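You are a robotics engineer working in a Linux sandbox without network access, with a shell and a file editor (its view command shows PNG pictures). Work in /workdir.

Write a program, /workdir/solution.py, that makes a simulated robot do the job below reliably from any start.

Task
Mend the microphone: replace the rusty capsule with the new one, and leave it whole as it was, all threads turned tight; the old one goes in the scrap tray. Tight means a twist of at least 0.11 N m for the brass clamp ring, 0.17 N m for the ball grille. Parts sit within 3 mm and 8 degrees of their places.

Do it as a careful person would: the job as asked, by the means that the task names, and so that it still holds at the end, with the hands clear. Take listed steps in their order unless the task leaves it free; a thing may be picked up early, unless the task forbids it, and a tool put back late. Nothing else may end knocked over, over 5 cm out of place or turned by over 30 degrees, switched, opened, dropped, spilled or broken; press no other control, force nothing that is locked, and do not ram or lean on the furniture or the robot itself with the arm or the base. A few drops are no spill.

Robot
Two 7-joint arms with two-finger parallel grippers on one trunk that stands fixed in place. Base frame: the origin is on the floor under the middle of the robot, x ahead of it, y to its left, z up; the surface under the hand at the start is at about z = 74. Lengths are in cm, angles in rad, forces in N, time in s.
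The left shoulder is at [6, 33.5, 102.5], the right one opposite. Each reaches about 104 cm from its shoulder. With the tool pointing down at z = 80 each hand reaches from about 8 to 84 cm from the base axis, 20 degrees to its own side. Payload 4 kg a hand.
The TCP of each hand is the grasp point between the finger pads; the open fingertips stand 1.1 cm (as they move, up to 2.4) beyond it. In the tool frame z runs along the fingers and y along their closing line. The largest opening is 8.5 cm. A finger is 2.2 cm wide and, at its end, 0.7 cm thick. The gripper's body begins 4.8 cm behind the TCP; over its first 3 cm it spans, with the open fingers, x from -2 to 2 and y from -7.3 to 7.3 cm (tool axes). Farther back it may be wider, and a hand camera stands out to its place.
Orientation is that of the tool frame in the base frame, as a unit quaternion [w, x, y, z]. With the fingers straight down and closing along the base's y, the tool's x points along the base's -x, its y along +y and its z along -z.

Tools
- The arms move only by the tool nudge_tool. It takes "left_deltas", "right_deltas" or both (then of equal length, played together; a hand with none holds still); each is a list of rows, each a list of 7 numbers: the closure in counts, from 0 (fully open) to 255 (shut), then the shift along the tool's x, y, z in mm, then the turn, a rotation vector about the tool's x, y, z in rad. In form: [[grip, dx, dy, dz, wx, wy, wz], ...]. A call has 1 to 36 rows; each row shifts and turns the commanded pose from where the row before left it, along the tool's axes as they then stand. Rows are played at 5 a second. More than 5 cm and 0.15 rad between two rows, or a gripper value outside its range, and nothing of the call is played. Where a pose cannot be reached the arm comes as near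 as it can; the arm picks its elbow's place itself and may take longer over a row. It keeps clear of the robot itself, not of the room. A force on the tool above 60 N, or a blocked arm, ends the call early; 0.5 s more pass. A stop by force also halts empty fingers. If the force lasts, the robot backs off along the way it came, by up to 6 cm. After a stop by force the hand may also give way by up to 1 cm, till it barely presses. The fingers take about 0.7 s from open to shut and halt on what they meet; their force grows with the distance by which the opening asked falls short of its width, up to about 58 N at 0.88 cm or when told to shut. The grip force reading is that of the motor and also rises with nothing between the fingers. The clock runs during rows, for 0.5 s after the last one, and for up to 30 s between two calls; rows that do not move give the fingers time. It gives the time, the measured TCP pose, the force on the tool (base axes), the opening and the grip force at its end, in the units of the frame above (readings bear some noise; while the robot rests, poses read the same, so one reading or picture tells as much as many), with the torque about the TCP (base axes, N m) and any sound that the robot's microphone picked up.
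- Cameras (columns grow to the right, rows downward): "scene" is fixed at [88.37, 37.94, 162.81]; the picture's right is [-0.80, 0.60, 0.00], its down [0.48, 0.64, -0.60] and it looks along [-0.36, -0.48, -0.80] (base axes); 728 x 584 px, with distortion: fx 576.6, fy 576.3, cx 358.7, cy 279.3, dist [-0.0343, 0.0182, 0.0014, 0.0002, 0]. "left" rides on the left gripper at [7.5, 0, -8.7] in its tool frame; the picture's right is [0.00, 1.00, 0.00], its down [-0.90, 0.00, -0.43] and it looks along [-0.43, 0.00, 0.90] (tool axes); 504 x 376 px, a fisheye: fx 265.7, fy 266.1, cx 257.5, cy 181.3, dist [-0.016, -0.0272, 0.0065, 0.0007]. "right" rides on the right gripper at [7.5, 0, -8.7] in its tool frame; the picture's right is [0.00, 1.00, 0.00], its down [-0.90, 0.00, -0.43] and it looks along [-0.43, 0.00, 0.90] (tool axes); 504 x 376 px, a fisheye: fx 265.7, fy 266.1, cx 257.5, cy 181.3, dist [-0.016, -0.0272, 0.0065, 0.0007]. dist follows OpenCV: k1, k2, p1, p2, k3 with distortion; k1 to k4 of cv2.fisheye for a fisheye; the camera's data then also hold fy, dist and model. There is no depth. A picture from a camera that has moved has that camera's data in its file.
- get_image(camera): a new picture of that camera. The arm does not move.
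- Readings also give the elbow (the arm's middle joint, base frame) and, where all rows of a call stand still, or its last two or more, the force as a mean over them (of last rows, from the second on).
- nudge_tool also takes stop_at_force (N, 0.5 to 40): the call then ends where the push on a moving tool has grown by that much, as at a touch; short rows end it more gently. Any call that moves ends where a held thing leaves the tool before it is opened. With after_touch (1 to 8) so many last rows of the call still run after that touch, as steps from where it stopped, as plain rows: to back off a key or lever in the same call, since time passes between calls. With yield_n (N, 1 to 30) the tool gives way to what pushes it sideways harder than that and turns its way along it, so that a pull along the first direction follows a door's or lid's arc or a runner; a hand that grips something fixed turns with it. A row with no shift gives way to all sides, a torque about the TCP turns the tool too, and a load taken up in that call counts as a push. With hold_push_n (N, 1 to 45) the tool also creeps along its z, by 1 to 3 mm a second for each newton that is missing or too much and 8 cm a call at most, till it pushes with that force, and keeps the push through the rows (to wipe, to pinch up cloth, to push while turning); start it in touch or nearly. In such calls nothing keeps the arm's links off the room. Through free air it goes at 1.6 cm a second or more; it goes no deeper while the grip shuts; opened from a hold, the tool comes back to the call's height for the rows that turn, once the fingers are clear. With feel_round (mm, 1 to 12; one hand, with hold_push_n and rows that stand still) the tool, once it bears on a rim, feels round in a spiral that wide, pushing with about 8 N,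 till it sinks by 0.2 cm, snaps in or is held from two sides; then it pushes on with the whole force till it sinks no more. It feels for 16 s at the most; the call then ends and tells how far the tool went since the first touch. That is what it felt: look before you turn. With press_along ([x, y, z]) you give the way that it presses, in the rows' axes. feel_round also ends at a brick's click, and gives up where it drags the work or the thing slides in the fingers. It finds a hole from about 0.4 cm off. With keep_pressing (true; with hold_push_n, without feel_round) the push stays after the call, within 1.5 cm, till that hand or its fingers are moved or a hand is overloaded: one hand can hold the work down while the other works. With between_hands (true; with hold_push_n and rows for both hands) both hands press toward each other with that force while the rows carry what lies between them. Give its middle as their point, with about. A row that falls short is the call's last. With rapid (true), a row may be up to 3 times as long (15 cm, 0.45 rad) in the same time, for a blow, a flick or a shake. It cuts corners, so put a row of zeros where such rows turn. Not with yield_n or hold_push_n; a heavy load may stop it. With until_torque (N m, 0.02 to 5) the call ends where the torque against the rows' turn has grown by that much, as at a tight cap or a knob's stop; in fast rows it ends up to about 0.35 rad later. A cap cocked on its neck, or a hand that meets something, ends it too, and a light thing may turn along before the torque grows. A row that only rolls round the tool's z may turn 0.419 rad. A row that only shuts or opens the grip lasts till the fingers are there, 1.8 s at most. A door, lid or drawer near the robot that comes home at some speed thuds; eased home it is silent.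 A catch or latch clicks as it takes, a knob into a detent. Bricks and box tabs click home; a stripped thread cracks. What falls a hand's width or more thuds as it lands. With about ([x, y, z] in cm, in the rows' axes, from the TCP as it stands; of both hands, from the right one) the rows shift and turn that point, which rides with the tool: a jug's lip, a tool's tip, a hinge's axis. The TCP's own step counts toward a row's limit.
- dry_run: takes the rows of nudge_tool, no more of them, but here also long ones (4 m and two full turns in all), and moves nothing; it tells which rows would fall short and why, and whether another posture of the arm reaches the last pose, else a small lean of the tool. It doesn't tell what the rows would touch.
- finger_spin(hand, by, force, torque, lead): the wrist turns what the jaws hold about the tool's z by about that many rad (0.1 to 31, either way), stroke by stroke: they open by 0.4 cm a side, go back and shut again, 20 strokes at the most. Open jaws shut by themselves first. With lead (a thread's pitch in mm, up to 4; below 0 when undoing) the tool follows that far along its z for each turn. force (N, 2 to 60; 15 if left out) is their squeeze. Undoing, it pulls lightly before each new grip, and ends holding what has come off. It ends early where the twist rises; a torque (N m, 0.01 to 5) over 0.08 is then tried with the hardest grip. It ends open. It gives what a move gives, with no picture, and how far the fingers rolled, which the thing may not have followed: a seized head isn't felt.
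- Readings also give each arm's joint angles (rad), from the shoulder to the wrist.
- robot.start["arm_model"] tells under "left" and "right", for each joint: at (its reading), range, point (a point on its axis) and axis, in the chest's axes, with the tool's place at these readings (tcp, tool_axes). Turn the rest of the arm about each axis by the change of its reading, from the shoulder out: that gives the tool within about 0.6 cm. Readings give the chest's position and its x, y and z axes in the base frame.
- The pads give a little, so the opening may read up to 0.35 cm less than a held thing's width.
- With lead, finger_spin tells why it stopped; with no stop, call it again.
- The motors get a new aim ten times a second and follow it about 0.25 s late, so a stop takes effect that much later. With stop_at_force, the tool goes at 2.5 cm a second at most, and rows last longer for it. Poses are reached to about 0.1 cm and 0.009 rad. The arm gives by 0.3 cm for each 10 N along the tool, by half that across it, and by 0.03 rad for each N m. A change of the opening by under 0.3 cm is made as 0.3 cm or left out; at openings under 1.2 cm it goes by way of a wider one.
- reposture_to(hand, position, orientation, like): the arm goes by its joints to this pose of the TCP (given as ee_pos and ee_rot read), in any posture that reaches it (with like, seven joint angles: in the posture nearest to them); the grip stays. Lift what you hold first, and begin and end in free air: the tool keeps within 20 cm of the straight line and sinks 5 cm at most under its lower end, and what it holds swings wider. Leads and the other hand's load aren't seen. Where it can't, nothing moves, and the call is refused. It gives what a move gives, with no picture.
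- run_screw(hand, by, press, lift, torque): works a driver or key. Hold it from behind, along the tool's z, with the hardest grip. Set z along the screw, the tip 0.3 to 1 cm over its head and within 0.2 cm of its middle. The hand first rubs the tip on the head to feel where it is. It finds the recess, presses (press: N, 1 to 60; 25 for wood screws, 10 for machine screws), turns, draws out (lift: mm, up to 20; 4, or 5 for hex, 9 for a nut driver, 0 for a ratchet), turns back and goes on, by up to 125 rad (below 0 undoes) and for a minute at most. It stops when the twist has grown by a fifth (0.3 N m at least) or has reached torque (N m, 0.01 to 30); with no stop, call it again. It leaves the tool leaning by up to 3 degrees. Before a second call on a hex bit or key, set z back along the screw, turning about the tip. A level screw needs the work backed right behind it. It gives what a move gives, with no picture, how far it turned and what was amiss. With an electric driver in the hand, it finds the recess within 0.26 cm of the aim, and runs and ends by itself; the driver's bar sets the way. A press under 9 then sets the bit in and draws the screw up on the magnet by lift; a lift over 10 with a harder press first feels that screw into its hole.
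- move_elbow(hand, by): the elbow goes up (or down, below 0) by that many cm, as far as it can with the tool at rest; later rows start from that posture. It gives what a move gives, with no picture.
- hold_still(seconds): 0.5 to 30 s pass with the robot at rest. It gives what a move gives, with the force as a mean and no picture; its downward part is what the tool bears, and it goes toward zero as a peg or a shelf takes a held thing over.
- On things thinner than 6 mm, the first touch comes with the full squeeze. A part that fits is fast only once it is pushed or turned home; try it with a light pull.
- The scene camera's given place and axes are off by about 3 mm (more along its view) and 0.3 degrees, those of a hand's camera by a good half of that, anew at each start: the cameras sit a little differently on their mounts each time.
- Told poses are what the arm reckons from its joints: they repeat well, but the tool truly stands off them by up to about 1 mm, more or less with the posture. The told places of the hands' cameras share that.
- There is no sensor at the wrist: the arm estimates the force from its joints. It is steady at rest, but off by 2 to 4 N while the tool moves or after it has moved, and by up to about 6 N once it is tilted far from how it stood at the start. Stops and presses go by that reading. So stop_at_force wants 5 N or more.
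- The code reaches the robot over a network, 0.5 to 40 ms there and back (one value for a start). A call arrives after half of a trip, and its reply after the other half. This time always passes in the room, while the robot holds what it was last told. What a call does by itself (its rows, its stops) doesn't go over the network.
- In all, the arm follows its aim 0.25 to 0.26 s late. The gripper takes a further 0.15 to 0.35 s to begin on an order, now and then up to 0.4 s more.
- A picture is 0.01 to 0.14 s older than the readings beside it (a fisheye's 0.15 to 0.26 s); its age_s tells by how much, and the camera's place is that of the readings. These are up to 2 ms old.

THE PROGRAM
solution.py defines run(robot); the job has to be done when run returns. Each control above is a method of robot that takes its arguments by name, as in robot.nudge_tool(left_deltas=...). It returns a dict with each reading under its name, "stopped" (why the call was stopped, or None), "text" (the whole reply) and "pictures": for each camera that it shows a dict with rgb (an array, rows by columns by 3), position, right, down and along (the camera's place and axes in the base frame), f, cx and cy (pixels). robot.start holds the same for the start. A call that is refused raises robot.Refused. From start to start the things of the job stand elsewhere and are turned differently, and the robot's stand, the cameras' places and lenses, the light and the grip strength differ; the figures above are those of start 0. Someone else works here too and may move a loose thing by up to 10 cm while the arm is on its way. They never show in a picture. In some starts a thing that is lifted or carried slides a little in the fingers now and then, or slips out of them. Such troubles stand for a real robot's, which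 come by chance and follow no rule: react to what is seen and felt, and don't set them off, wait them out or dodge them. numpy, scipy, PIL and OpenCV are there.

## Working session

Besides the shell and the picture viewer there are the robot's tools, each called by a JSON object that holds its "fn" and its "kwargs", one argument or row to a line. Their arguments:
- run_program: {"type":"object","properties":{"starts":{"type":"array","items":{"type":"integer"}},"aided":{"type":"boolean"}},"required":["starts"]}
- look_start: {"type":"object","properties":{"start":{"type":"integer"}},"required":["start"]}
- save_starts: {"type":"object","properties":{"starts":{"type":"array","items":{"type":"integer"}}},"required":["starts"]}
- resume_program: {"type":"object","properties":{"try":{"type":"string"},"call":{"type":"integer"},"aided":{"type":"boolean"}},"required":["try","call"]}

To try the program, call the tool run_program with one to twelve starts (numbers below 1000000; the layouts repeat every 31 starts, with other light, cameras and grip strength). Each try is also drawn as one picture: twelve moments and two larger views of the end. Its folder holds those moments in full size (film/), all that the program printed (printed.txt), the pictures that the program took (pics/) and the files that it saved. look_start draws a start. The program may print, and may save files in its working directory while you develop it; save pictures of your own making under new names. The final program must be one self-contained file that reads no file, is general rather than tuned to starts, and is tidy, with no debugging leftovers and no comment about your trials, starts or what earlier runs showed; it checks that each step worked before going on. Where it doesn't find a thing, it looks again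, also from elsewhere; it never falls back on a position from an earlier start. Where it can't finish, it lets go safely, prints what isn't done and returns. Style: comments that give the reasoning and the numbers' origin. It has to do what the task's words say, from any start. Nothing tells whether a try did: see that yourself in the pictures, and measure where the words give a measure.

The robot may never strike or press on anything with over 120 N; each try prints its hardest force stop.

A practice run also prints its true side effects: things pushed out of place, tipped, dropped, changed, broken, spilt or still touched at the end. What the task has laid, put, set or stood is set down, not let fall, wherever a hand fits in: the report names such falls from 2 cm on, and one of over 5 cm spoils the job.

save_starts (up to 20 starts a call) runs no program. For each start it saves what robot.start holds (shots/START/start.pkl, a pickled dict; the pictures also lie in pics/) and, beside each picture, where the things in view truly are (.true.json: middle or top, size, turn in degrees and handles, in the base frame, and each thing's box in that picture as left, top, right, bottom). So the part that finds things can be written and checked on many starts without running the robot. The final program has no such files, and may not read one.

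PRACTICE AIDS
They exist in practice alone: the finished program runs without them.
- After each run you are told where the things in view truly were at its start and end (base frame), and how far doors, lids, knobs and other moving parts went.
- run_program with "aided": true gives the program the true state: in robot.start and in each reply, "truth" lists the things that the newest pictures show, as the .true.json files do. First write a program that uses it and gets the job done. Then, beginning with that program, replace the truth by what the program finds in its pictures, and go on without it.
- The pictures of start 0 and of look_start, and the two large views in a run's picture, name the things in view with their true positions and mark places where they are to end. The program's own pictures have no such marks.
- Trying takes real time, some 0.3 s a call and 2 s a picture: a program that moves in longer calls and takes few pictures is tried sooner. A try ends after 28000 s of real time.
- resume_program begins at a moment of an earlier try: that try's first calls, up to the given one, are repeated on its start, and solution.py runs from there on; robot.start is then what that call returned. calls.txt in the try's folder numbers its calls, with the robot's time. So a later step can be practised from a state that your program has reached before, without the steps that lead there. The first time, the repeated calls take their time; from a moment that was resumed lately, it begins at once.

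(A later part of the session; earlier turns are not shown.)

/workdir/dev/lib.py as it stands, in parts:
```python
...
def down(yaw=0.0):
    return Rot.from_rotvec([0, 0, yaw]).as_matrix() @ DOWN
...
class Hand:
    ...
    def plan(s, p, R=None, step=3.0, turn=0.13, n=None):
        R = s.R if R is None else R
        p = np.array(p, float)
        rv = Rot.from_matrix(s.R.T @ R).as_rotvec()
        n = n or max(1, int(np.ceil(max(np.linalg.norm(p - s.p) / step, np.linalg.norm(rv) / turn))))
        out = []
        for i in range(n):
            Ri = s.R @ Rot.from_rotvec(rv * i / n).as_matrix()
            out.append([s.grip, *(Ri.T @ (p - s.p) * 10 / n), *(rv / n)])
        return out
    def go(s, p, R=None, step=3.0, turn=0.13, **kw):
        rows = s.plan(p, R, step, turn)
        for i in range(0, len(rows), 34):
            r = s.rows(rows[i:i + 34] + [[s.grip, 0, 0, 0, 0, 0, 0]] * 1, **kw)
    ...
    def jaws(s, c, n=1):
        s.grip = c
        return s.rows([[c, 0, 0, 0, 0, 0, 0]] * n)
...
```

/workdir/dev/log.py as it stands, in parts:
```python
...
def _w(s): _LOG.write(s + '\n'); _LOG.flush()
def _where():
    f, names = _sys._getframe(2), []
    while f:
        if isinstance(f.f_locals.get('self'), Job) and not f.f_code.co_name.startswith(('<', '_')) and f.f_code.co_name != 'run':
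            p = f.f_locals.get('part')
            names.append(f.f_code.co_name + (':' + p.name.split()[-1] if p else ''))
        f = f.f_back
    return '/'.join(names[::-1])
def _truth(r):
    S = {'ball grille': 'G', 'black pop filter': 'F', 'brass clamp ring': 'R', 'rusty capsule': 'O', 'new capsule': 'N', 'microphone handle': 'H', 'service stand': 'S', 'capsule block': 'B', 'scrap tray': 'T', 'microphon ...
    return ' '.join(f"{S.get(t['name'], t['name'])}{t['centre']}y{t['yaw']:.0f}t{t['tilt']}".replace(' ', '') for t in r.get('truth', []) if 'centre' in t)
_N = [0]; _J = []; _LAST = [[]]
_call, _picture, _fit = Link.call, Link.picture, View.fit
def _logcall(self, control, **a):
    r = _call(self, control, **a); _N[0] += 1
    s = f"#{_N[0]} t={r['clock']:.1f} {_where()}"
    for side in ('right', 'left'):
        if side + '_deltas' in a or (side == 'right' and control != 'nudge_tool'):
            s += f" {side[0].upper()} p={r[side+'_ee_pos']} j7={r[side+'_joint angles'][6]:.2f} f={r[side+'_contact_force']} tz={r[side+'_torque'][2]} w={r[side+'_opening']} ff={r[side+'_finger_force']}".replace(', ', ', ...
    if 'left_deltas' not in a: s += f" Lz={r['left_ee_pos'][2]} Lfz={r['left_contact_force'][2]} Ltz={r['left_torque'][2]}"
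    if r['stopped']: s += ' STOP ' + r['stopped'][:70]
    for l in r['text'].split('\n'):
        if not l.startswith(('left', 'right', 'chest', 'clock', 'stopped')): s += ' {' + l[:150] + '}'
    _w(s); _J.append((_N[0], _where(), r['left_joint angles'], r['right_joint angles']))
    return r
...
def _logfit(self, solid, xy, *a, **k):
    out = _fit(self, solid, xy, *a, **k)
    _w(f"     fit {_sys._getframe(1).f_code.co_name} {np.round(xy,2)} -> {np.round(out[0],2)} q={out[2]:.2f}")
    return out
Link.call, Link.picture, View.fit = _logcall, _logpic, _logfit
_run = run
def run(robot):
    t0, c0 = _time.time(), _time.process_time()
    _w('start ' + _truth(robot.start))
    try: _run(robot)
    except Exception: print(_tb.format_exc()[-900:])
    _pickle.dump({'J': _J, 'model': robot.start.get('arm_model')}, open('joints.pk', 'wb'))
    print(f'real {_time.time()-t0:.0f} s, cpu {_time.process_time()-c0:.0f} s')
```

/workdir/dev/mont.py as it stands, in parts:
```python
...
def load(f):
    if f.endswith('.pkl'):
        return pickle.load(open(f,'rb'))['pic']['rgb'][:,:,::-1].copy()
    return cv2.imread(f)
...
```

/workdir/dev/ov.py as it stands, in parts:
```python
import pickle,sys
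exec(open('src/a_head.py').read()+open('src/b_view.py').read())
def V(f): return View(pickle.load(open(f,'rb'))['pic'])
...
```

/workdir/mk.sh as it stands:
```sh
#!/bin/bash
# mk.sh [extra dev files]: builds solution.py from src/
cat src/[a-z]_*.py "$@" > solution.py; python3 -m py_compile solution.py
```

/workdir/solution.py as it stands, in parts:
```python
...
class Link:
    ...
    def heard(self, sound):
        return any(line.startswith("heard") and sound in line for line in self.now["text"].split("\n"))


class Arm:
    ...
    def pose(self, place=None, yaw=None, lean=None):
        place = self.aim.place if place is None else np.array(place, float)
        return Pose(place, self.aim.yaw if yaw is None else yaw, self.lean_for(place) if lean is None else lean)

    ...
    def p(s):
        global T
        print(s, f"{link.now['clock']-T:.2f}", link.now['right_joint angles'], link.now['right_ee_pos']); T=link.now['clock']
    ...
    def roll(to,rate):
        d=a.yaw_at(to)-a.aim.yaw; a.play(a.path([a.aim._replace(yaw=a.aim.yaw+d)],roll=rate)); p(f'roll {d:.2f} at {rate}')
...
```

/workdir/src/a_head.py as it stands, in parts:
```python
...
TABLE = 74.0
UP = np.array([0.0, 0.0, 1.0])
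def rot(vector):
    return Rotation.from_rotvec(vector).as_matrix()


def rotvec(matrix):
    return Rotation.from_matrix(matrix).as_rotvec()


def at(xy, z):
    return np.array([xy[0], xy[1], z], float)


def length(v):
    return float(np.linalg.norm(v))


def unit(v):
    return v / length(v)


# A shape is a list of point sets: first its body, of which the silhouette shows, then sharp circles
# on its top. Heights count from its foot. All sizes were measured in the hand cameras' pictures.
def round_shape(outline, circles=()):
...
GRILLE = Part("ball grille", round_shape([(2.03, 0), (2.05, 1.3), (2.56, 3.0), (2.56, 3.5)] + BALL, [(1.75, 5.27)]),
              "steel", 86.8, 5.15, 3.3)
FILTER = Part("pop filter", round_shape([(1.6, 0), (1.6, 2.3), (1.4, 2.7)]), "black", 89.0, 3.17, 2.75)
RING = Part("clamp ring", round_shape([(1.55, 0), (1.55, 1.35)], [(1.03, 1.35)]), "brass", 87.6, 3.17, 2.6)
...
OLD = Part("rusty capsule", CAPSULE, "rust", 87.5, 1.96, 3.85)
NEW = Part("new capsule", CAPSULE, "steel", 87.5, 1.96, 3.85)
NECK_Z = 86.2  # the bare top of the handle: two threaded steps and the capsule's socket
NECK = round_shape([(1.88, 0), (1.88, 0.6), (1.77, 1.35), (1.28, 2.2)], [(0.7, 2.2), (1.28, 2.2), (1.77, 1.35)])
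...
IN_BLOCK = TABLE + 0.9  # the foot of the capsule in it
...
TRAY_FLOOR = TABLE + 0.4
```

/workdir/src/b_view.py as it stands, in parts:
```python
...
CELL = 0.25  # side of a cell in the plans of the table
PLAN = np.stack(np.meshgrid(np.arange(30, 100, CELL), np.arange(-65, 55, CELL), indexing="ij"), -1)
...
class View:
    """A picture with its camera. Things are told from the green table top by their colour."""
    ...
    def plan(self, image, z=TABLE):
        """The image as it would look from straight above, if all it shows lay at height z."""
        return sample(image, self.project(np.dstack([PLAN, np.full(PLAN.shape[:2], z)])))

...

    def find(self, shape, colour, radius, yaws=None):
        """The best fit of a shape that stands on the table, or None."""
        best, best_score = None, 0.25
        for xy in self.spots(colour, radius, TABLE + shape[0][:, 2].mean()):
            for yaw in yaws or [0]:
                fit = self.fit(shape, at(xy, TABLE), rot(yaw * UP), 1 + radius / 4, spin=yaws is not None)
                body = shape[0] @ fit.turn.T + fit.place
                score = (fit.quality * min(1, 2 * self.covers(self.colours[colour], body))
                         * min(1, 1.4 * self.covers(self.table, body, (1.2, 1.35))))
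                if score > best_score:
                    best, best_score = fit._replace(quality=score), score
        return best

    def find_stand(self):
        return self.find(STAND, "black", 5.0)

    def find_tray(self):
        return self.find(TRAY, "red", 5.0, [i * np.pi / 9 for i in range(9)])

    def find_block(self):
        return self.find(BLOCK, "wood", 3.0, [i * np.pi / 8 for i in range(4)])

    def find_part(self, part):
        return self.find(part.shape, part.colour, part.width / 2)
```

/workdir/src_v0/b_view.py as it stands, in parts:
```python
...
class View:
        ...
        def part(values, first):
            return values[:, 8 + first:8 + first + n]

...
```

```bash
cd /workdir && python3 - <<'EOF'
s=open('src/b_view.py').read()
s=s.replace('''    def find(self, shape, colour, radius, yaws=None):
        """The best fit of a shape that stands on the table, or None."""
        best, best_score = None, 0.25
''','''    def find(self, shape, colour, radius, yaws=None, least=0.4):
        """The best fit of a shape that stands on the table, or None."""
        best, best_score = None, least
''')
s=s.replace("return self.find(part.shape, part.colour, part.width / 2)","return self.find(part.shape, part.colour, part.width / 2, least=0.36 if part is GRILLE else 0.5)")
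open('src/b_view.py','w').write(s)
EOF
cat > src/c_arm.py <<'EOF'
# ---------------------------------------------------------------------------------------- moving

DOWN = np.diag([-1.0, 1.0, -1.0])  # the tool's axes with the fingers down, at yaw 0
HAND = 31.0  # from the wrist to the TCP, by the arm's model
REACH = 72.8  # from the shoulder to the wrist; stretched straight it is 73.5
ROLL_END = 2.85  # the wrist rolls 3.05 rad either way
OPEN = 8.5
LIGHT, FIRM, HARD = 0.45, 0.65, OPEN  # how far under a thing's width the jaws aim: 22, 36 and 58 N

# The tool is turned by yaw about the vertical and then tipped over by the rotation vector lean; jaws
# is the opening asked for. What a target leaves out stays as it was, but a new place gets its own lean.
Pose = namedtuple("Pose", "place yaw lean jaws", defaults=[None] * 4)


class Trouble(Exception):
    """A step didn't work out."""


def axes_of(pose):
    return rot(pose.lean) @ rot(pose.yaw * UP) @ DOWN


class Link:
    """The robot with its latest readings, and what it has heard."""

    def __init__(self, robot):
        self.robot, self.now, self.sounds = robot, robot.start, ""
        self.arms = Arm(self, "left"), Arm(self, "right")

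    def call(self, control, **arguments):
        try:
            self.now = getattr(self.robot, control)(**arguments)
        except self.robot.Refused as reason:
            raise Trouble(f"a move was refused: {reason}") from None
        self.sounds += "".join(line for line in self.now["text"].split("\n") if line.startswith("heard"))

    def picture(self, camera):
        return self.robot.get_image(camera=camera)["pictures"][camera]

    def play(self, paths, **options):
        """Run arms through their lists of poses; True if a touch, a twist or the like ended that early."""
        for first in range(0, max(map(len, paths.values())), 36):
            batch = {arm: poses[first:first + 36] for arm, poses in paths.items()}
            self.call("nudge_tool", **{f"{arm.side}_deltas": arm.rows(poses) for arm, poses in batch.items()}, **options)
            if self.now["stopped"]:
                # After a stop, the rows of both arms count from where the tools stand.
                for arm in self.arms:
                    arm.aim = min([arm.aim] + batch.get(arm, []), key=arm.miss)
                    arm.correct(1.0)
                return True
            for arm, poses in batch.items():
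                arm.aim = poses[-1]
        return False


class Arm:
    """One arm. Rows count from the commanded pose, not the measured one, so that pose is kept here."""

    def __init__(self, link, side):
        self.link, self.side = link, side
        self.shoulder = np.array([6.0, 33.0 if side == "left" else -33.0, 102.5])
        self.aim = Pose(self.place, 0.0, np.zeros(3), OPEN)
        self.correct(1.0)

    def reading(self, name):
        return np.array(self.link.now[f"{self.side}_{name}"], float)

    place = property(lambda self: self.reading("ee_pos"))
    axes = property(lambda self: Rotation.from_quat(np.roll(self.reading("ee_rot"), -1)).as_matrix())
    force = property(lambda self: self.reading("contact_force"))
    twist = property(lambda self: self.reading("torque")[2])
    opening = property(lambda self: float(self.reading("opening")))

    def miss(self, pose):
        return length(self.place - pose.place) + 10 * length(rotvec(self.axes.T @ axes_of(pose)))

    def correct(self, part):
        """Move what is taken for the commanded pose by that part of the way to the measured one."""
        aim = self.aim
        yaw = aim.yaw + rotvec(rot(aim.lean).T @ self.axes @ (rot(aim.yaw * UP) @ DOWN).T)[2]
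        measured = self.place, yaw, rotvec(self.axes @ (rot(yaw * UP) @ DOWN).T)
        self.aim = Pose(*(a + part * (b - a) for a, b in zip(aim, measured)), aim.jaws)

    def yaw_at(self, roll):
        """The yaw at which the right wrist stands at this roll."""
        return self.aim.yaw + roll - self.reading("joint angles")[6]

    def lean_for(self, place, reach=REACH):
        """The least lean toward the shoulder that brings a place within reach."""
        out = unit(at(place - self.shoulder, 0))
        for angle in np.arange(0, 0.95, 0.004):
            lean = angle * np.cross(out, UP)
            if length(place + rot(lean) @ (HAND * UP) - self.shoulder) <= reach:
                break
        return lean

    def path(self, targets, step=4.0, roll=0.22):
        """The poses, row by row, on straight lines through the targets."""
        poses, start = [], self.aim
        for end in targets:
            if end.place is not None:
                place = np.array(end.place, float)
                end = end._replace(place=place, lean=self.lean_for(place) if end.lean is None else end.lean)
            end = Pose(*(a if b is None else b for a, b in zip(start, end)))
            way, tip, turn = length(end.place - start.place), length(end.lean - start.lean), abs(end.yaw - start.yaw)
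            # A row may turn by 0.15 rad, or by more if it only rolls and shifts by less than 1 mm.
            count = min(max(way / step, (tip + turn) / min(roll, 0.14)), max(way / min(step, 0.09), turn / roll, tip / 0.005))
            count = max(1, int(np.ceil(count - 1e-6)))
            poses += [Pose(*(a + (b - a) * (i + 1) / count for a, b in zip(start[:3], end)), end.jaws)
                      for i in range(count)]
            start = end
        return poses

    def rows(self, poses):
        return [[float(np.clip(255 * (1 - b.jaws / OPEN), 0, 255)),
                 *np.round(10 * axes_of(a).T @ (b.place - a.place), 6).tolist(),
                 *np.round(rotvec(axes_of(a).T @ axes_of(b)), 7).tolist()]
                for a, b in zip([self.aim] + poses, poses)]

    def play(self, *targets, step=4.0, roll=0.22, **options):
        """A move that may be in touch with something; True if it was stopped."""
        return self.link.play({self: self.path(targets, step, roll)}, **options)

    def go(self, *targets, step=4.0):
        """A move through free air, checked at its end."""
        if self.play(*targets, step=step):
            raise Trouble(f"the {self.side} arm {self.link.now['stopped']}")
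        if self.miss(self.aim) > 1.0:
            self.correct(1.0)
            raise Trouble(f"the {self.side} arm fell short")
        self.correct(0.3)  # a little each time, since the readings scatter by half a mm

    def raised(self, by):
        return Pose(self.aim.place + by * UP, lean=self.aim.lean)

    def squeeze(self, width, grip):
        self.play(Pose(jaws=width - grip))
        return self.holds(width)

    def holds(self, width):
        return abs(self.opening - width) < 0.3 and self.reading("finger_force") > 5


EOF
cat > src/d_job.py <<'EOF'
# --------------------------------------------------------------------------------------- the job

HOLD_Z = 83.3  # the left hand's grip: clear of the stand below and of the right fingers above
HANDLE_WIDTH = 3.17  # at that height
SIDEWAYS = np.array([-np.pi / 2, 0, 0])  # the lean that points the left fingers toward -y
LEFT_REST = Pose([45, 42, 115], np.pi / 2, np.zeros(3))  # clear of the tray and the leaflet
FRONT = -np.pi  # the yaw that puts the right camera in front, away from the leaflet
OVER_LEAFLET = 110.0  # the leaflet stands between robot and microphone, and is 26.5 cm high
OVER_GRILLE = 95.5  # with the TCP here the fingertips clear the whole microphone
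CLEAR = 92.6  # over this height the foot of a carried part is clear of the opened microphone
PITCH = 0.09  # of both threads


class Job:
    def __init__(self, robot):
        self.link = Link(robot)
        self.left, self.right = self.link.arms
        self.bias = np.zeros(3)  # how far the right camera sits off its told place, in the tool's axes
        self.axis = None  # the microphone's axis, as the right arm reckons places
        self.left_offset = np.zeros(2)  # what the left arm reckons differently
        self.seen = {}  # where the block, the tray and the parked parts were last seen

    # Looking

    def look(self):
        return View(self.link.picture("right"), self.right.axes @ self.bias)

    def travel(self, xy, z, yaw=FRONT, over=OVER_GRILLE, jaws=None):
        """Take the right hand up, across and down."""
        arm = self.right
        here, top = arm.aim.place, max(over, z)
        rise = [Pose(at(here, top)), Pose()] if here[2] < top - 0.3 else []
        arm.go(*rise, Pose(at(xy, top), yaw, jaws=jaws), *[Pose(at(xy, z))] * (z < top))

    def survey(self):
        """Find stand, block and tray roughly, and bring the right hand over the microphone."""
        views = [View(self.link.now["pictures"][camera]) for camera in ("scene", "left", "right")]
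        for view in views:
            for name, fit in (("stand", view.find_stand()), ("block", view.find_block()), ("tray", view.find_tray())):
                if fit:
                    self.seen[name] = fit.place[:2]
        if "stand" not in self.seen:
            raise Trouble("the microphone wasn't found")
        self.axis = self.seen["stand"]
        self.left.go(LEFT_REST)
        self.travel(self.axis, 100, 0.0, OVER_LEAFLET)

    def sight(self, shape, z):
        """The axis by one look at the microphone's head; None if that isn't where it was."""
        view = self.look()
        stand, head = view.find_stand(), view.fit(shape, at(self.axis, z), reach=1.0)
        if stand and length(stand.place[:2] - self.axis) > 1.0:
            self.axis = stand.place[:2]
            return None
        return head.place[:2] if head.quality > 0.3 else None

    def calibrate(self, shape, z, height, yaw):
        """Two looks from opposite sides: their mean is the axis, half their difference the camera's error."""
        for _ in range(4):
            self.travel(self.axis, height, yaw, over=max(height, self.right.aim.place[2]), jaws=OPEN)
            first, axes = self.sight(shape, z), self.right.axes
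            if first is None:
                continue
            self.right.go(Pose(at(first, height), 2 * (FRONT + np.pi / 2) - yaw))
            second = self.sight(shape, z)
            if second is not None and length(first - second) < 1.0:
                self.axis = (first + second) / 2
                self.bias += axes.T @ at(self.axis - first, 0)
                return
        raise Trouble("the microphone's head wasn't seen")

    # Holding the handle

    def beside(self, xy, gap, z=HOLD_Z, lean=SIDEWAYS):
        return Pose(at(xy + self.left_offset + (0, gap), z), np.pi / 2, lean)

    def hold_handle(self, shape, z):
        """Grip the handle from the left while the right camera watches the head."""
        left, upright = self.left, self.axis
        left.go(self.beside(upright, 20, 110, SIDEWAYS / 2), self.beside(upright, 12, 96), self.beside(upright, 5))
        upright = self.sight(shape, z)
        if upright is None:
            raise Trouble("the microphone was moved")
        left.go(self.beside(upright, 0), Pose(jaws=HANDLE_WIDTH + 0.6), step=2)
        if not left.squeeze(HANDLE_WIDTH, HARD):
            raise Trouble("the left hand missed the handle")
        for _ in range(3):
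            axis = self.sight(shape, z)
            if axis is None:
                raise Trouble("the microphone's head wasn't seen")
            self.axis = axis
            if length(axis - upright) < 0.12:
                break
            # The handle tips about its foot; the grip is half as high over that as the head.
            left.play(Pose(left.aim.place + at(0.5 * (upright - axis), 0), lean=SIDEWAYS))
        self.left_offset = left.aim.place[:2] - self.axis
        self.hold_z = left.place[2]

    def press_handle(self, force):
        """Press the handle into its stand; held sideways, the left hand gives by 0.055 cm a newton."""
        self.left.play(Pose(at(self.left.aim.place, self.hold_z - 0.055 * force), lean=self.left.aim.lean))

    def release_handle(self):
        left = self.left
        left.play(Pose(at(left.aim.place, self.hold_z), lean=left.aim.lean), Pose(jaws=OPEN))
        left.go(self.beside(self.axis, 6), self.beside(self.axis, 12, 96), self.beside(self.axis, 20, 110, SIDEWAYS / 2), LEFT_REST)

    # Parts on the table

    def free_spot(self, view):
        """The nearest place to the right of the microphone with room for a part and the fingers."""
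        bare = cv2.morphologyEx((view.plan(view.table) > 0.5).astype(np.uint8), cv2.MORPH_CLOSE, np.ones((3, 3), np.uint8))
        room = cv2.distanceTransform(bare, cv2.DIST_L2, 5) * CELL
        away = PLAN - self.axis
        distance = np.linalg.norm(away, axis=2)
        allowed = ((distance > 14) & (away[..., 0] > -3) & (away[..., 1] < -6)
                   & (np.linalg.norm(PLAN - self.right.shoulder[:2], axis=2) < 69))
        cost = np.where(allowed & (room > 4), distance + 8 * np.maximum(0, 5.5 - room), np.inf)
        if not np.isfinite(cost.min()):
            raise Trouble("no free place on the table")
        return PLAN[np.unravel_index(cost.argmin(), cost.shape)]

    def check_held(self, part):
        if not self.right.holds(part.width):
            raise Trouble(f"the {part.name} is not in the hand")

    def park(self, part):
        arm = self.right
        self.travel(self.axis + (-4, -16), CLEAR + part.hold, over=CLEAR + part.hold)
        self.check_held(part)
        spot = self.free_spot(self.look())
        arm.go(Pose(at(spot, 88)), Pose(at(spot, TABLE + part.hold + 1.2)))
        self.check_held(part)
        self.look()
        if not arm.play(arm.raised(-2.2), step=0.3, stop_at_force=5):
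            raise Trouble(f"the {part.name} didn't meet the table")
        arm.play(Pose(jaws=part.width + 1.6))
        self.seen[part.name] = spot

    def fetch(self, part):
        arm = self.right
        key, foot = ("block", IN_BLOCK) if part is NEW else (part.name, TABLE)
        self.travel(self.seen[key], 88, jaws=OPEN)
        view = self.look()
        fit = view.find_block() if part is NEW else view.find_part(part)
        if fit is None:
            raise Trouble(f"the {part.name} wasn't found")
        xy = self.seen[key] = fit.place[:2]
        arm.go(Pose(at(xy, 88)), Pose(at(xy, foot + part.hold + 3.5)))
        fit = self.look().fit(part.shape, at(xy, foot))
        if fit.quality < 0.35:
            raise Trouble(f"the {part.name} was moved")
        xy = fit.place[:2]
        if arm.play(Pose(at(xy, arm.aim.place[2]), jaws=part.width + 2), Pose(at(xy, foot + part.hold)), step=0.5, stop_at_force=10):
            raise Trouble(f"the fingers met something at the {part.name}")
        # Two grips at right angles put the part on the tool's axis.
        if not arm.squeeze(part.width, LIGHT):
            raise Trouble(f"the {part.name} wasn't gripped")
        arm.play(Pose(jaws=part.width + 1.2), Pose(yaw=max(FRONT - np.pi / 2, arm.yaw_at(-ROLL_END))))
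        if not arm.squeeze(part.width, HARD if part is NEW else FIRM):
            raise Trouble(f"the {part.name} wasn't gripped")
        self.look()
        arm.go(arm.raised(3), step=1.5)
        self.check_held(part)

    # Work on the microphone

    def straddle(self, part, yaw):
        self.travel(self.axis, OVER_GRILLE, yaw, jaws=part.width + 2)
        self.right.go(Pose(at(self.axis, part.seat + part.hold)), step=1.5)

    def unscrew(self, part):
        arm, left = self.right, self.left
        self.press_handle(8)
        self.straddle(part, arm.yaw_at(-ROLL_END))
        z, turned = part.seat + part.hold, 0.0
        for _ in range(7):
            if not arm.squeeze(part.width, FIRM):
                raise Trouble(f"the {part.name} wasn't gripped")
            gap = arm.place[2] - left.place[2]
            end = arm.yaw_at(ROLL_END)
            turned += end - arm.aim.yaw
            rise = PITCH * (end - arm.aim.yaw) / (2 * np.pi)
            z += rise
            # Drawn up by 1.5 mm, the part rises as it leaves its thread; resting on it, it would catch.
            stroke = [Pose(at(self.axis, z - rise + 0.15), arm.aim.yaw + 0.25), Pose(at(self.axis, z + 0.15), end)]
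            pull = [Pose(at(self.axis, z + 0.45))] * (turned > 3 * np.pi)
            arm.play(*stroke, *pull)
            if arm.place[2] - left.place[2] - gap > rise + 0.3:
                return self.lift_off(part)
            arm.go(Pose(at(self.axis, z)), Pose(jaws=part.width + 1.2), Pose(yaw=arm.yaw_at(-ROLL_END)))
        raise Trouble(f"the {part.name} doesn't come off")

    def lift_off(self, part):
        self.right.go(Pose(at(self.axis, CLEAR + part.hold)), step=1.0)
        self.check_held(part)

    def take_off(self, part):
        self.straddle(part, FRONT)
        if not self.right.squeeze(part.width, FIRM):
            raise Trouble(f"the {part.name} wasn't gripped")
        self.lift_off(part)

    def pull_capsule(self):
        arm, left = self.right, self.left
        self.straddle(OLD, FRONT)
        if not arm.squeeze(OLD.width, HARD):
            raise Trouble("the rusty capsule wasn't gripped")
        self.link.sounds = ""
        for _ in range(10):
            self.link.play({arm: arm.path([arm.raised(0.25)], 0.126), left: left.path([left.raised(-0.25)], 0.126)})
            if "pop" in self.link.sounds:
                break
        else:
            raise Trouble("the rusty capsule doesn't come out")
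        self.press_handle(0)
        self.lift_off(OLD)

    def scrap(self):
        arm = self.right
        middle = self.seen.get("tray", self.axis + (0, 21))

        def leaning(place):
            return Pose(place, FRONT, arm.lean_for(place, 70))

        arm.go(Pose(at(self.axis, 98)), leaning(at(middle, 98)), leaning(at(middle, 92)))
        self.check_held(OLD)
        fit = self.look().find_tray()
        if fit is None:
            raise Trouble("the scrap tray wasn't found")
        floor = at(fit.place, TRAY_FLOOR)
        lean = arm.lean_for(floor + (OLD.hold + 2) * UP, 70)
        place = floor + rot(lean) @ (OLD.hold * UP)
        arm.go(Pose(place + 6 * UP, lean=lean), Pose(place + 1.2 * UP, lean=lean))
        self.look()
        arm.play(arm.raised(-2.2), step=0.3, stop_at_force=5)
        arm.go(Pose(jaws=OLD.width + 1.6), arm.raised(5), leaning(at(middle, 92)))
        self.look()
        arm.go(leaning(at(middle, 98)), Pose(at(self.axis, 98)))

    def lower_on(self, part, yaw, top):
        """Lower a held part along the axis till it bears on something; top is where it could first touch."""
        arm = self.right
        self.travel(self.axis, CLEAR + part.hold, yaw, over=CLEAR + part.hold)
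        self.check_held(part)
        self.look()
        arm.go(Pose(at(self.axis, top + part.hold + 0.4)), step=1.5)
        self.link.picture("left")
        arm.play(Pose(at(self.axis, (top + part.seat) / 2 + part.hold)), Pose(at(self.axis, part.seat + part.hold - 0.6)), step=0.3, stop_at_force=6)
        self.link.picture("left")
        return arm.place[2] - part.hold - part.seat

    def insert_capsule(self):
        arm = self.right
        self.link.sounds = ""
        if self.lower_on(NEW, FRONT, 88.4) > 0.45:
            raise Trouble("the new capsule didn't enter")
        z, rest = arm.aim.place[2], arm.force[2]
        for _ in range(10):
            if "snap" in self.link.sounds or arm.force[2] - rest > 45:
                break
            arm.play(arm.raised(-0.25), step=0.125)
        arm.play(Pose(at(self.axis, z)), Pose(jaws=NEW.width + 2))
        if "snap" not in self.link.sounds:
            raise Trouble("the new capsule didn't snap in")

    def put_on(self, part):
        if self.lower_on(part, FRONT, 91.1) > 0.3:
            raise Trouble(f"the {part.name} didn't go down")
        self.right.play(Pose(jaws=part.width + 2))

    def screw_on(self, part, top, needed):
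        arm = self.right
        if self.lower_on(part, 0.0, top) > 0.5:
            raise Trouble(f"the {part.name} didn't go down")
        z, turned = arm.place[2], 0.0
        for _ in range(7):
            start, end = arm.aim.yaw, arm.yaw_at(-ROLL_END)
            sink = PITCH * (start - end) / (2 * np.pi)
            if arm.play(Pose(at(self.axis, z - 0.12)), Pose(at(self.axis, z - 0.12 - sink), end), until_torque=0.25):
                arm.play(Pose(yaw=arm.aim.yaw - 0.1), roll=0.035)
            turned += start - arm.aim.yaw
            z -= PITCH * (start - arm.aim.yaw) / (2 * np.pi)
            loaded = arm.twist
            arm.play(Pose(jaws=part.width + 1.2))
            print(f"{part.name}: {turned:.1f} rad, {loaded - arm.twist:.2f} N m")
            if loaded - arm.twist > needed + 0.12:
                return
            arm.go(Pose(at(self.axis, z), arm.yaw_at(ROLL_END)))
            if not arm.squeeze(part.width, LIGHT if part is GRILLE else FIRM):
                raise Trouble(f"the {part.name} wasn't gripped")
        raise Trouble(f"the {part.name} doesn't get tight")

    def run(self):
        self.survey()
        self.calibrate(GRILLE.shape, GRILLE.seat, 94.5, 0.0)
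        self.hold_handle(GRILLE.shape, GRILLE.seat)
        self.unscrew(GRILLE)
        self.park(GRILLE)
        self.take_off(FILTER)
        self.park(FILTER)
        self.unscrew(RING)
        self.park(RING)
        self.pull_capsule()
        self.release_handle()
        self.scrap()
        self.calibrate(NECK, NECK_Z, 91.5, 0.0)
        self.hold_handle(NECK, NECK_Z)
        self.fetch(NEW)
        self.insert_capsule()
        self.fetch(RING)
        self.screw_on(RING, 91.1, 0.11)
        self.fetch(FILTER)
        self.put_on(FILTER)
        self.fetch(GRILLE)
        self.screw_on(GRILLE, 91.8, 0.17)
        self.link.picture("left")
        self.release_handle()
        self.travel(self.axis + (3, -8), 103, jaws=OPEN)
        self.look()


def run(robot):
    job = Job(robot)
    try:
        job.run()
    except Trouble as trouble:
        print("Not done:", trouble)
EOF
python3 - <<'EOF'
s=open('dev/log.py').read()
s=s.replace("""    r = _call(self, control, **a); _N[0] += 1
    s = f"#{_N[0]} t={r['clock']:.1f} {_where()}\"""","""    _t = _time.time(); _call(self, control, **a); r = self.now; _N[0] += 1
    s = f"#{_N[0]} t={r['clock']:.1f} ({_time.time()-_t:.0f}) {_where()}\"""")
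s=s.replace("r['stopped'][:70]","r['stopped'][:200]")
s=s.replace("""    _w(f"     fit {_sys._getframe(1).f_code.co_name} {np.round(xy,2)} -> {np.round(out[0],2)} q={out[2]:.2f}")
    return out
""","""    if _sys._getframe(1).f_code.co_name != 'find': _w(f"     fit {_sys._getframe(1).f_code.co_name} {np.round(xy,2)} -> {np.round(out[0],2)} q={out[2]:.2f}")
    return out
_find = View.find
def _logfind(self, shape, colour, *a, **k):
    out = _find(self, shape, colour, *a, **k)
    _w(f"     find {colour} " + (f"{np.round(out[0],2)} q={out[2]:.2f}" if out else 'none'))
    return out
View.find = _logfind
""")
# only log truth that changed
s=s.replace("""    return ' '.join(f"{S.get(t['name'], t['name'])}{t['centre']}y{t['yaw']:.0f}t{t['tilt']}".replace(' ', '') for t in r.get('truth', []) if 'centre' in t)""",
"""    out = []
    for t in r.get('truth', []):
        if 'centre' in t:
            x = f"{S.get(t['name'], t['name'])}{t['centre']}y{t['yaw']:.0f}t{t['tilt']}".replace(' ', '')
            if _SEEN.get(t['name']) != x: out.append(x)
            _SEEN[t['name']] = x
    return ' '.join(out)
_SEEN = {}""")
s=s.replace("""    except Exception: print(_tb.format_exc()[-900:])
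""","""    except Exception: print(_tb.format_exc()[-900:])
    for c in ('scene', 'right', 'left'):
        r = robot.get_image(camera=c); _w(f'end {c} ' + _truth(r))
        _pickle.dump({'pic': r['pictures'][c], 'truth': r.get('truth')}, open(f'end_{c}.pkl', 'wb'))
""")
open('dev/log.py','w').write(s)
EOF
cat > dev/fake.py <<'EOF'
# kinematic stand-in: checks row limits and code paths only
import sys,pickle,numpy as np
src=open('solution.py').read()
EOF
./mk.sh dev/log.py && python3 - <<'EOF'
exec(open('/workdir/src/a_head.py').read()+open('/workdir/src/c_arm.py').read())
class L: now={'right_ee_pos':[0,0,0],'right_ee_rot':[0,0,1,0]}
a=Arm(L,'right')
for xy in ((64,6),(69,-14),(69,-4),(64,1)):
    print(xy,[round(length(a.lean_for(at(xy,z))),3) for z in (90,91.5,93,94.5,96,98,110)])
EOF
python3 - <<'EOF'
import json
for s in range(31):
    T={}
    for c in ['scene','left','right']:
        for t in json.load(open(f'/workdir/shots/{s}/pics/000_{c}.true.json'))['things']:
            if 'centre' in t: T[t['name']]=t['centre'][:2]
            elif 'top' in t: T[t['name']]=t['top'][:2]
    print(s,T['ball grille'],T['new capsule'],T['scrap tray'],T['microphone leaflet'])
EOF
```

```text
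(64, 6) [0.0, 0.0, 0.012, 0.028, 0.044, 0.068, 0.248]
(69, -14) [0.0, 0.0, 0.0, 0.0, 0.0, 0.0, 0.128]
(69, -4) [0.0, 0.0, 0.0, 0.012, 0.028, 0.052, 0.232]
(64, 1) [0.0, 0.0, 0.0, 0.0, 0.0, 0.0, 0.168]
0 [59.0, -4.0] [55.9, -19.2] [57.3, 21.6] [33.9, -12.4]
1 [64.0, 1.0] [66.9, -14.6] [68.7, 19.5] [38.0, -1.3]
2 [64.0, 1.0] [63.0, -11.1] [68.8, 22.2] [42.8, -0.8]
3 [59.0, -9.0] [62.2, -28.2] [61.9, 16.6] [38.3, -4.9]
4 [59.0, -4.0] [64.3, -20.7] [64.3, 17.6] [36.2, -12.0]
5 [59.0, -9.0] [63.8, -24.1] [59.5, 13.1] [36.9, -10.4]
6 [59.0, -9.0] [61.8, -24.3] [62.1, 11.8] [36.5, -5.1]
7 [59.0, -9.0] [59.9, -22.9] [59.7, 14.5] [39.0, -11.8]
8 [59.0, -4.0] [61.0, -17.2] [63.2, 17.1] [36.6, -1.5]
9 [69.0, -14.0] [70.9, -30.6] [71.6, 3.0] [49.6, -9.0]
10 [59.0, -4.0] [62.0, -19.1] [60.0, 17.4] [36.6, -4.8]
11 [59.0, -4.0] [57.7, -22.8] [58.4, 20.9] [36.6, -1.9]
12 [59.0, 6.0] [63.9, -13.8] [64.0, 29.0] [35.0, 16.9]
13 [64.0, -14.0] [61.2, -33.0] [64.4, 3.5] [44.2, -4.4]
14 [59.0, 6.0] [57.8, -13.1] [62.5, 30.0] [38.5, 11.8]
15 [59.0, -14.0] [63.3, -26.0] [62.3, 6.5] [37.5, -7.7]
16 [59.0, -4.0] [60.0, -24.6] [52.7, 11.8] [32.6, -5.9]
17 [59.0, -4.0] [63.8, -15.8] [60.8, 12.9] [36.9, 1.4]
18 [59.0, 6.0] [57.1, -10.9] [58.6, 28.0] [37.3, 17.2]
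19 [69.0, -9.0] [66.4, -29.1] [67.2, 12.5] [46.2, -10.0]
20 [69.0, -14.0] [72.5, -26.1] [63.6, 2.3] [45.6, -16.5]
21 [64.0, 6.0] [62.3, -10.7] [64.4, 29.5] [40.6, 9.0]
22 [64.0, 1.0] [62.0, -18.9] [69.1, 20.1] [38.8, 8.4]
23 [64.0, -14.0] [68.8, -27.1] [65.6, 3.2] [40.3, -20.2]
24 [69.0, -9.0] [73.3, -26.0] [70.8, 7.1] [48.6, -21.1]
25 [59.0, 6.0] [63.6, -6.3] [52.2, 25.6] [33.0, -7.0]
26 [59.0, 1.0] [60.1, -16.8] [63.6, 17.9] [37.8, 10.2]
27 [59.0, -9.0] [57.5, -28.4] [59.9, 7.9] [40.6, -6.8]
28 [64.0, -4.0] [60.9, -21.5] [68.6, 12.6] [43.9, -2.9]
29 [64.0, -4.0] [69.7, -15.9] [65.7, 14.4] [41.0, 9.3]
30 [59.0, -9.0] [63.0, -27.5] [54.2, 13.6] [34.0, -6.5]
```

```bash
cd /workdir && cat > dev/fake.py <<'EOF'
# kinematic stand-in: checks row limits and code paths only
import sys,pickle,glob,numpy as np
exec(''.join(open(f).read() for f in sorted(glob.glob('src/[a-z]_*.py'))))
S=int(sys.argv[1]) if len(sys.argv)>1 else 0
def ctx():
    f,names,part=sys._getframe(1),[],None
    while f:
        names.append(f.f_code.co_name); part=part or f.f_locals.get('part') if isinstance(f.f_locals.get('part'),Part) or part else None; f=f.f_back
    return names,part
class Fake:
    class Refused(Exception): pass
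    def __init__(s):
        s.start=pickle.load(open(f'shots/{S}/start.pkl','rb')); s.now=dict(s.start); s.t=0; s.n=0; s.pics=0
        s.p={k:np.array(s.start[k+'_ee_pos']) for k in('left','right')}; s.R={k:DOWN.copy() for k in s.p}; s.j7=s.start['right_joint angles'][6]; s.turned=0; s.jaws={k:8.5 for k in s.p}
    def get_image(s,camera): s.pics+=1; s.t+=.4; return {'pictures':s.start['pictures']}
    def hold_still(s,seconds): return s.now
    def nudge_tool(s,**a):
        names,part=ctx(); stopped=None; s.n+=1; s.t+=.6; text=''; tz=0
        if 'pull_capsule' in names or 'scrap' in names: part=OLD
        if 'insert_capsule' in names: part=NEW
        for k in s.p:
            rows=a.get(k+'_deltas')
            if rows is None: continue
            assert 1<=len(rows)<=36
            for r in rows:
                d,w=np.array(r[1:4])/10,np.array(r[4:])
                assert 0<=r[0]<=255 and length(d)<=5 and (length(w)<=.15 or (length(d)<=.1 and length(w[:2])<.02 and length(w)<.419)),(names,r)
                s.p[k]=s.p[k]+s.R[k]@d; s.R[k]=s.R[k]@rot(w); s.t+=.2
                j=8.5*(1-r[0]/255)
                if abs(j-s.jaws[k])>.01 and length(d)+length(w)<1e-5: s.t+=.6
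                s.jaws[k]=j
                if k=='right':
                    s.j7-=w[2]; assert abs(s.j7)<3.06,(names,s.j7)
                    if 'stop_at_force' in a and 'fetch' not in names and part:
                        floor=(part.seat+.1 if 'lower_on' in names else TRAY_FLOOR if 'scrap' in names else TABLE)+part.hold
                        if s.p[k][2]<floor: stopped='force'; break
                    if 'until_torque' in a:
                        s.turned+=w[2]
                        if s.turned>13: stopped='torque'; s.turned=0; break
            W=HANDLE_WIDTH if k=='left' else part.width if part else 0
            if k=='right' and 'screw_on' in names and s.turned==0 and s.jaws[k]<W: tz=.4
            s.now.update({k+'_ee_pos':list(s.p[k]),k+'_ee_rot':list(np.roll(Rotation.from_matrix(s.R[k]).as_quat(),1)),k+'_opening':max(W,s.jaws[k]),k+'_finger_force':30*(s.jaws[k]<W),k+'_torque':[0,0,tz]})
        if len(a)>=2 and 'pull_capsule' in names: text='heard: pop'
        if 'insert_capsule' in names and 'lower_on' not in names: text='heard: snap'
        s.now.update({'right_joint angles':[0]*6+[s.j7],'stopped':stopped,'text':text}); return dict(s.now)
_init=View.__init__; _cache={}
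def init(self,pic,shift=0):
    if id(pic) not in _cache: _init(self,pic); _cache[id(pic)]=dict(self.__dict__)
    self.__dict__.update(_cache[id(pic)])
View.__init__=init
_fit=View.fit
def fit(self,shape,place,turn=np.eye(3),*a,**k):
    return _fit(self,shape,place,turn,*a,**k) if sys._getframe(1).f_code.co_name=='find' else Fit(np.array(place,float),turn,.9)
View.fit=fit
View.find_part=lambda self,part,*a,**k: Fit(np.array([66,-20,74.]),np.eye(3),.9)
r=Fake(); Job(r).run(); print('ok',r.n,'calls',r.pics,'pictures',round(r.t),'s')
EOF
python3 dev/fake.py 0; python3 dev/fake.py 21
```

```text
Traceback (most recent call last):
  File "/workdir/dev/fake.py", line 56, in <module>
    r=Fake(); Job(r).run(); print('ok',r.n,'calls',r.pics,'pictures',round(r.t),'s')
              ~~~~~~~~~~^^
  File "<string>", line 700, in run
  File "<string>", line 464, in calibrate
  File "<string>", line 437, in travel
TypeError: can't multiply sequence by non-int of type 'numpy.bool'
Traceback (most recent call last):
  File "/workdir/dev/fake.py", line 56, in <module>
    r=Fake(); Job(r).run(); print('ok',r.n,'calls',r.pics,'pictures',round(r.t),'s')
              ~~~~~~~~~~^^
  File "<string>", line 700, in run
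  File "<string>", line 464, in calibrate
  File "<string>", line 437, in travel
TypeError: can't multiply sequence by non-int of type 'numpy.bool'
```

```bash
cd /workdir && python3 - <<'EOF'
s=open('src/d_job.py').read()
s=s.replace("""        arm.go(*rise, Pose(at(xy, top), yaw, jaws=jaws), *[Pose(at(xy, z))] * (z < top))""","""        sink = [Pose(at(xy, z))] if z < top else []
        arm.go(*rise, Pose(at(xy, top), yaw, jaws=jaws), *sink)""")
s=s.replace("pull = [Pose(at(self.axis, z + 0.45))] * (turned > 3 * np.pi)","pull = [Pose(at(self.axis, z + 0.45))] if turned > 3 * np.pi else []")
open('src/d_job.py','w').write(s)
EOF
python3 dev/fake.py 0; python3 dev/fake.py 21
```

```text
clamp ring: 5.4 rad, 0.00 N m
clamp ring: 11.1 rad, 0.00 N m
clamp ring: 13.2 rad, 0.40 N m
ball grille: 5.4 rad, 0.00 N m
ball grille: 11.1 rad, 0.00 N m
ball grille: 13.2 rad, 0.40 N m
ok 129 calls 43 pictures 349 s
clamp ring: 5.3 rad, 0.00 N m
clamp ring: 11.0 rad, 0.00 N m
clamp ring: 13.1 rad, 0.40 N m
ball grille: 5.3 rad, 0.00 N m
ball grille: 11.0 rad, 0.00 N m
ball grille: 13.1 rad, 0.40 N m
ok 129 calls 43 pictures 350 s
```

```bash
cd /workdir && ./mk.sh dev/log.py
```

```text
(no output)
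```

{"fn": "run_program", "kwargs": {
  "starts": [0,21,2,9],
  "aided": true
}}

```text
start 0: the program ran to its end; ended at 302 s after 162 calls; force stops 0; side effects: mr handle is still touched; mr foam is still touched; picture: runs/022_start0/film.png
truly, at the start (base frame, cm): new capsule middle [55.9, -19.2, 76.7], turned 54.0 degrees; ball grille middle [59.0, -4.0, 89.7], turned 90.0 degrees; scrap tray top [57.3, 21.6, 74.4], turned 82.0 degrees; microphone leaflet middle [33.9, -12.4, 87.3], turned 89.0 degrees; microphone handle middle [59.0, -4.0, 82.0], turned 90.0 degrees; scrap tray middle [57.3, 21.6, 75.2], turned 82.0 degrees
truly, at the end (base frame, cm): black pop filter middle [63.8, -22.6, 75.4], turned 91.0 degrees; new capsule middle [59.1, -3.9, 89.3], turned 141.0 degrees; brass clamp ring middle [59.1, -3.9, 88.3], turned 33.0 degrees; ball grille middle [65.2, -16.0, 76.9], turned 112.0 degrees; microphone handle middle [59.0, -3.9, 82.0], turned 89.0 degrees; service stand middle [59.0, -4.0, 76.8], turned 90.0 degrees; capsule block middle [56.0, -19.1, 74.9], turned 53.0 degrees; microphone leaflet middle [33.9, -12.4, 87.3], turned 89.0 degrees; scrap tray middle [57.4, 21.7, 75.2], turned 82.0 degrees
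clamp ring: 0.9 rad, 0.02 N m
clamp ring: 6.5 rad, 0.03 N m
clamp ring: 11.7 rad, 0.09 N m
clamp ring: 12.8 rad, 0.03 N m
clamp ring: 13.0 rad, 0.44 N m
Not done: the pop filter wasn't gripped
real 1658 s, cpu 9 s

start 21: the program ran to its end; ended at 223 s after 105 calls; force stops 0; side effects: mr handle is still touched; mr new is still touched; picture: runs/022_start21/film.png
truly, at the start (base frame, cm): new capsule middle [62.3, -10.7, 76.7], turned 70.0 degrees; ball grille middle [64.0, 6.0, 89.7], turned 90.0 degrees; scrap tray top [64.4, 29.5, 74.4], turned 77.0 degrees; microphone leaflet middle [40.6, 9.0, 87.3], turned 81.0 degrees; scrap tray middle [64.4, 29.5, 75.2], turned 77.0 degrees; microphone handle middle [64.0, 6.0, 82.0], turned 90.0 degrees; capsule block middle [62.3, -10.7, 74.9], turned 70.0 degrees; service stand middle [64.0, 6.0, 76.8], turned 90.0 degrees
truly, at the end (base frame, cm): black pop filter middle [70.8, -9.9, 75.4], turned 95.0 degrees; new capsule middle [64.1, 6.0, 90.1], turned 164.0 degrees; brass clamp ring middle [61.6, -19.8, 74.7], turned 148.0 degrees; ball grille middle [70.4, -16.3, 76.9], turned 124.0 degrees; scrap tray top [64.4, 29.5, 74.4], turned 77.0 degrees; microphone handle middle [64.0, 6.0, 82.0], turned 90.0 degrees; service stand middle [64.0, 6.0, 76.8], turned 90.0 degrees; capsule block middle [62.4, -10.6, 74.9], turned 70.0 degrees; microphone leaflet middle [40.6, 9.0, 87.3], turned 81.0 degrees; scrap tray middle [64.4, 29.5, 75.2], turned 77.0 degrees
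Not done: the new capsule didn't enter
real 1195 s, cpu 7 s

start 2: the program ran to its end; ended at 164 s after 71 calls; force stops 0; side effects: mr old is still touched; picture: runs/022_start2/film.png
truly, at the start (base frame, cm): new capsule middle [63.0, -11.1, 76.7], turned 62.0 degrees; ball grille middle [64.0, 1.0, 89.7], turned 90.0 degrees; scrap tray top [68.8, 22.2, 74.4], turned 70.0 degrees; microphone leaflet middle [42.8, -0.8, 87.3], turned 101.0 degrees; microphone handle middle [64.0, 1.0, 82.0], turned 90.0 degrees
truly, at the end (base frame, cm): black pop filter middle [61.8, -20.4, 75.4], turned 92.0 degrees; new capsule middle [63.0, -11.1, 76.7], turned 62.0 degrees; brass clamp ring middle [67.7, -24.2, 74.7], turned 123.0 degrees; ball grille middle [69.9, -16.3, 76.9], turned 118.0 degrees; rusty capsule middle [69.4, 22.3, 90.2], turned 94.0 degrees; scrap tray top [68.8, 22.2, 74.4], turned 70.0 degrees; scrap tray middle [68.8, 22.2, 75.2], turned 70.0 degrees; microphone handle middle [64.0, 1.0, 82.0], turned 90.0 degrees; service stand middle [64.0, 1.0, 76.8], turned 90.0 degrees; microphone leaflet middle [42.8, -0.8, 87.3], turned 101.0 degrees; capsule block middle [63.0, -11.1, 74.9], turned 62.0 degrees
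Not done: the scrap tray wasn't found
real 996 s, cpu 4 s

start 9: the program ran to its end; ended at 169 s after 77 calls; force stops 0; side effects: mr old is still touched; picture: runs/022_start9/film.png
truly, at the start (base frame, cm): new capsule middle [70.9, -30.6, 76.7], turned 81.0 degrees; ball grille middle [69.0, -14.0, 89.7], turned 90.0 degrees; scrap tray top [71.6, 3.0, 74.4], turned 111.0 degrees; microphone leaflet middle [49.6, -9.0, 87.3], turned 92.0 degrees; microphone handle middle [69.0, -14.0, 82.0], turned 90.0 degrees; capsule block middle [70.9, -30.6, 74.9], turned 81.0 degrees; service stand middle [69.0, -14.0, 76.8], turned 90.0 degrees
truly, at the end (base frame, cm): black pop filter middle [74.2, -39.2, 75.4], turned 92.0 degrees; new capsule middle [70.9, -30.6, 76.7], turned 81.0 degrees; brass clamp ring middle [72.5, -46.6, 74.7], turned 151.0 degrees; ball grille middle [67.9, -39.1, 76.9], turned 121.0 degrees; rusty capsule middle [71.5, 2.8, 89.9], turned 92.0 degrees; scrap tray top [71.6, 3.0, 74.4], turned 111.0 degrees; scrap tray middle [71.6, 3.0, 75.2], turned 111.0 degrees; microphone handle middle [69.1, -13.9, 82.0], turned 91.0 degrees; service stand middle [69.1, -14.0, 76.8], turned 90.0 degrees; microphone leaflet middle [49.6, -9.0, 87.3], turned 92.0 degrees; capsule block middle [70.9, -30.6, 74.9], turned 81.0 degrees
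Not done: the scrap tray wasn't found
real 1001 s, cpu 5 s
```

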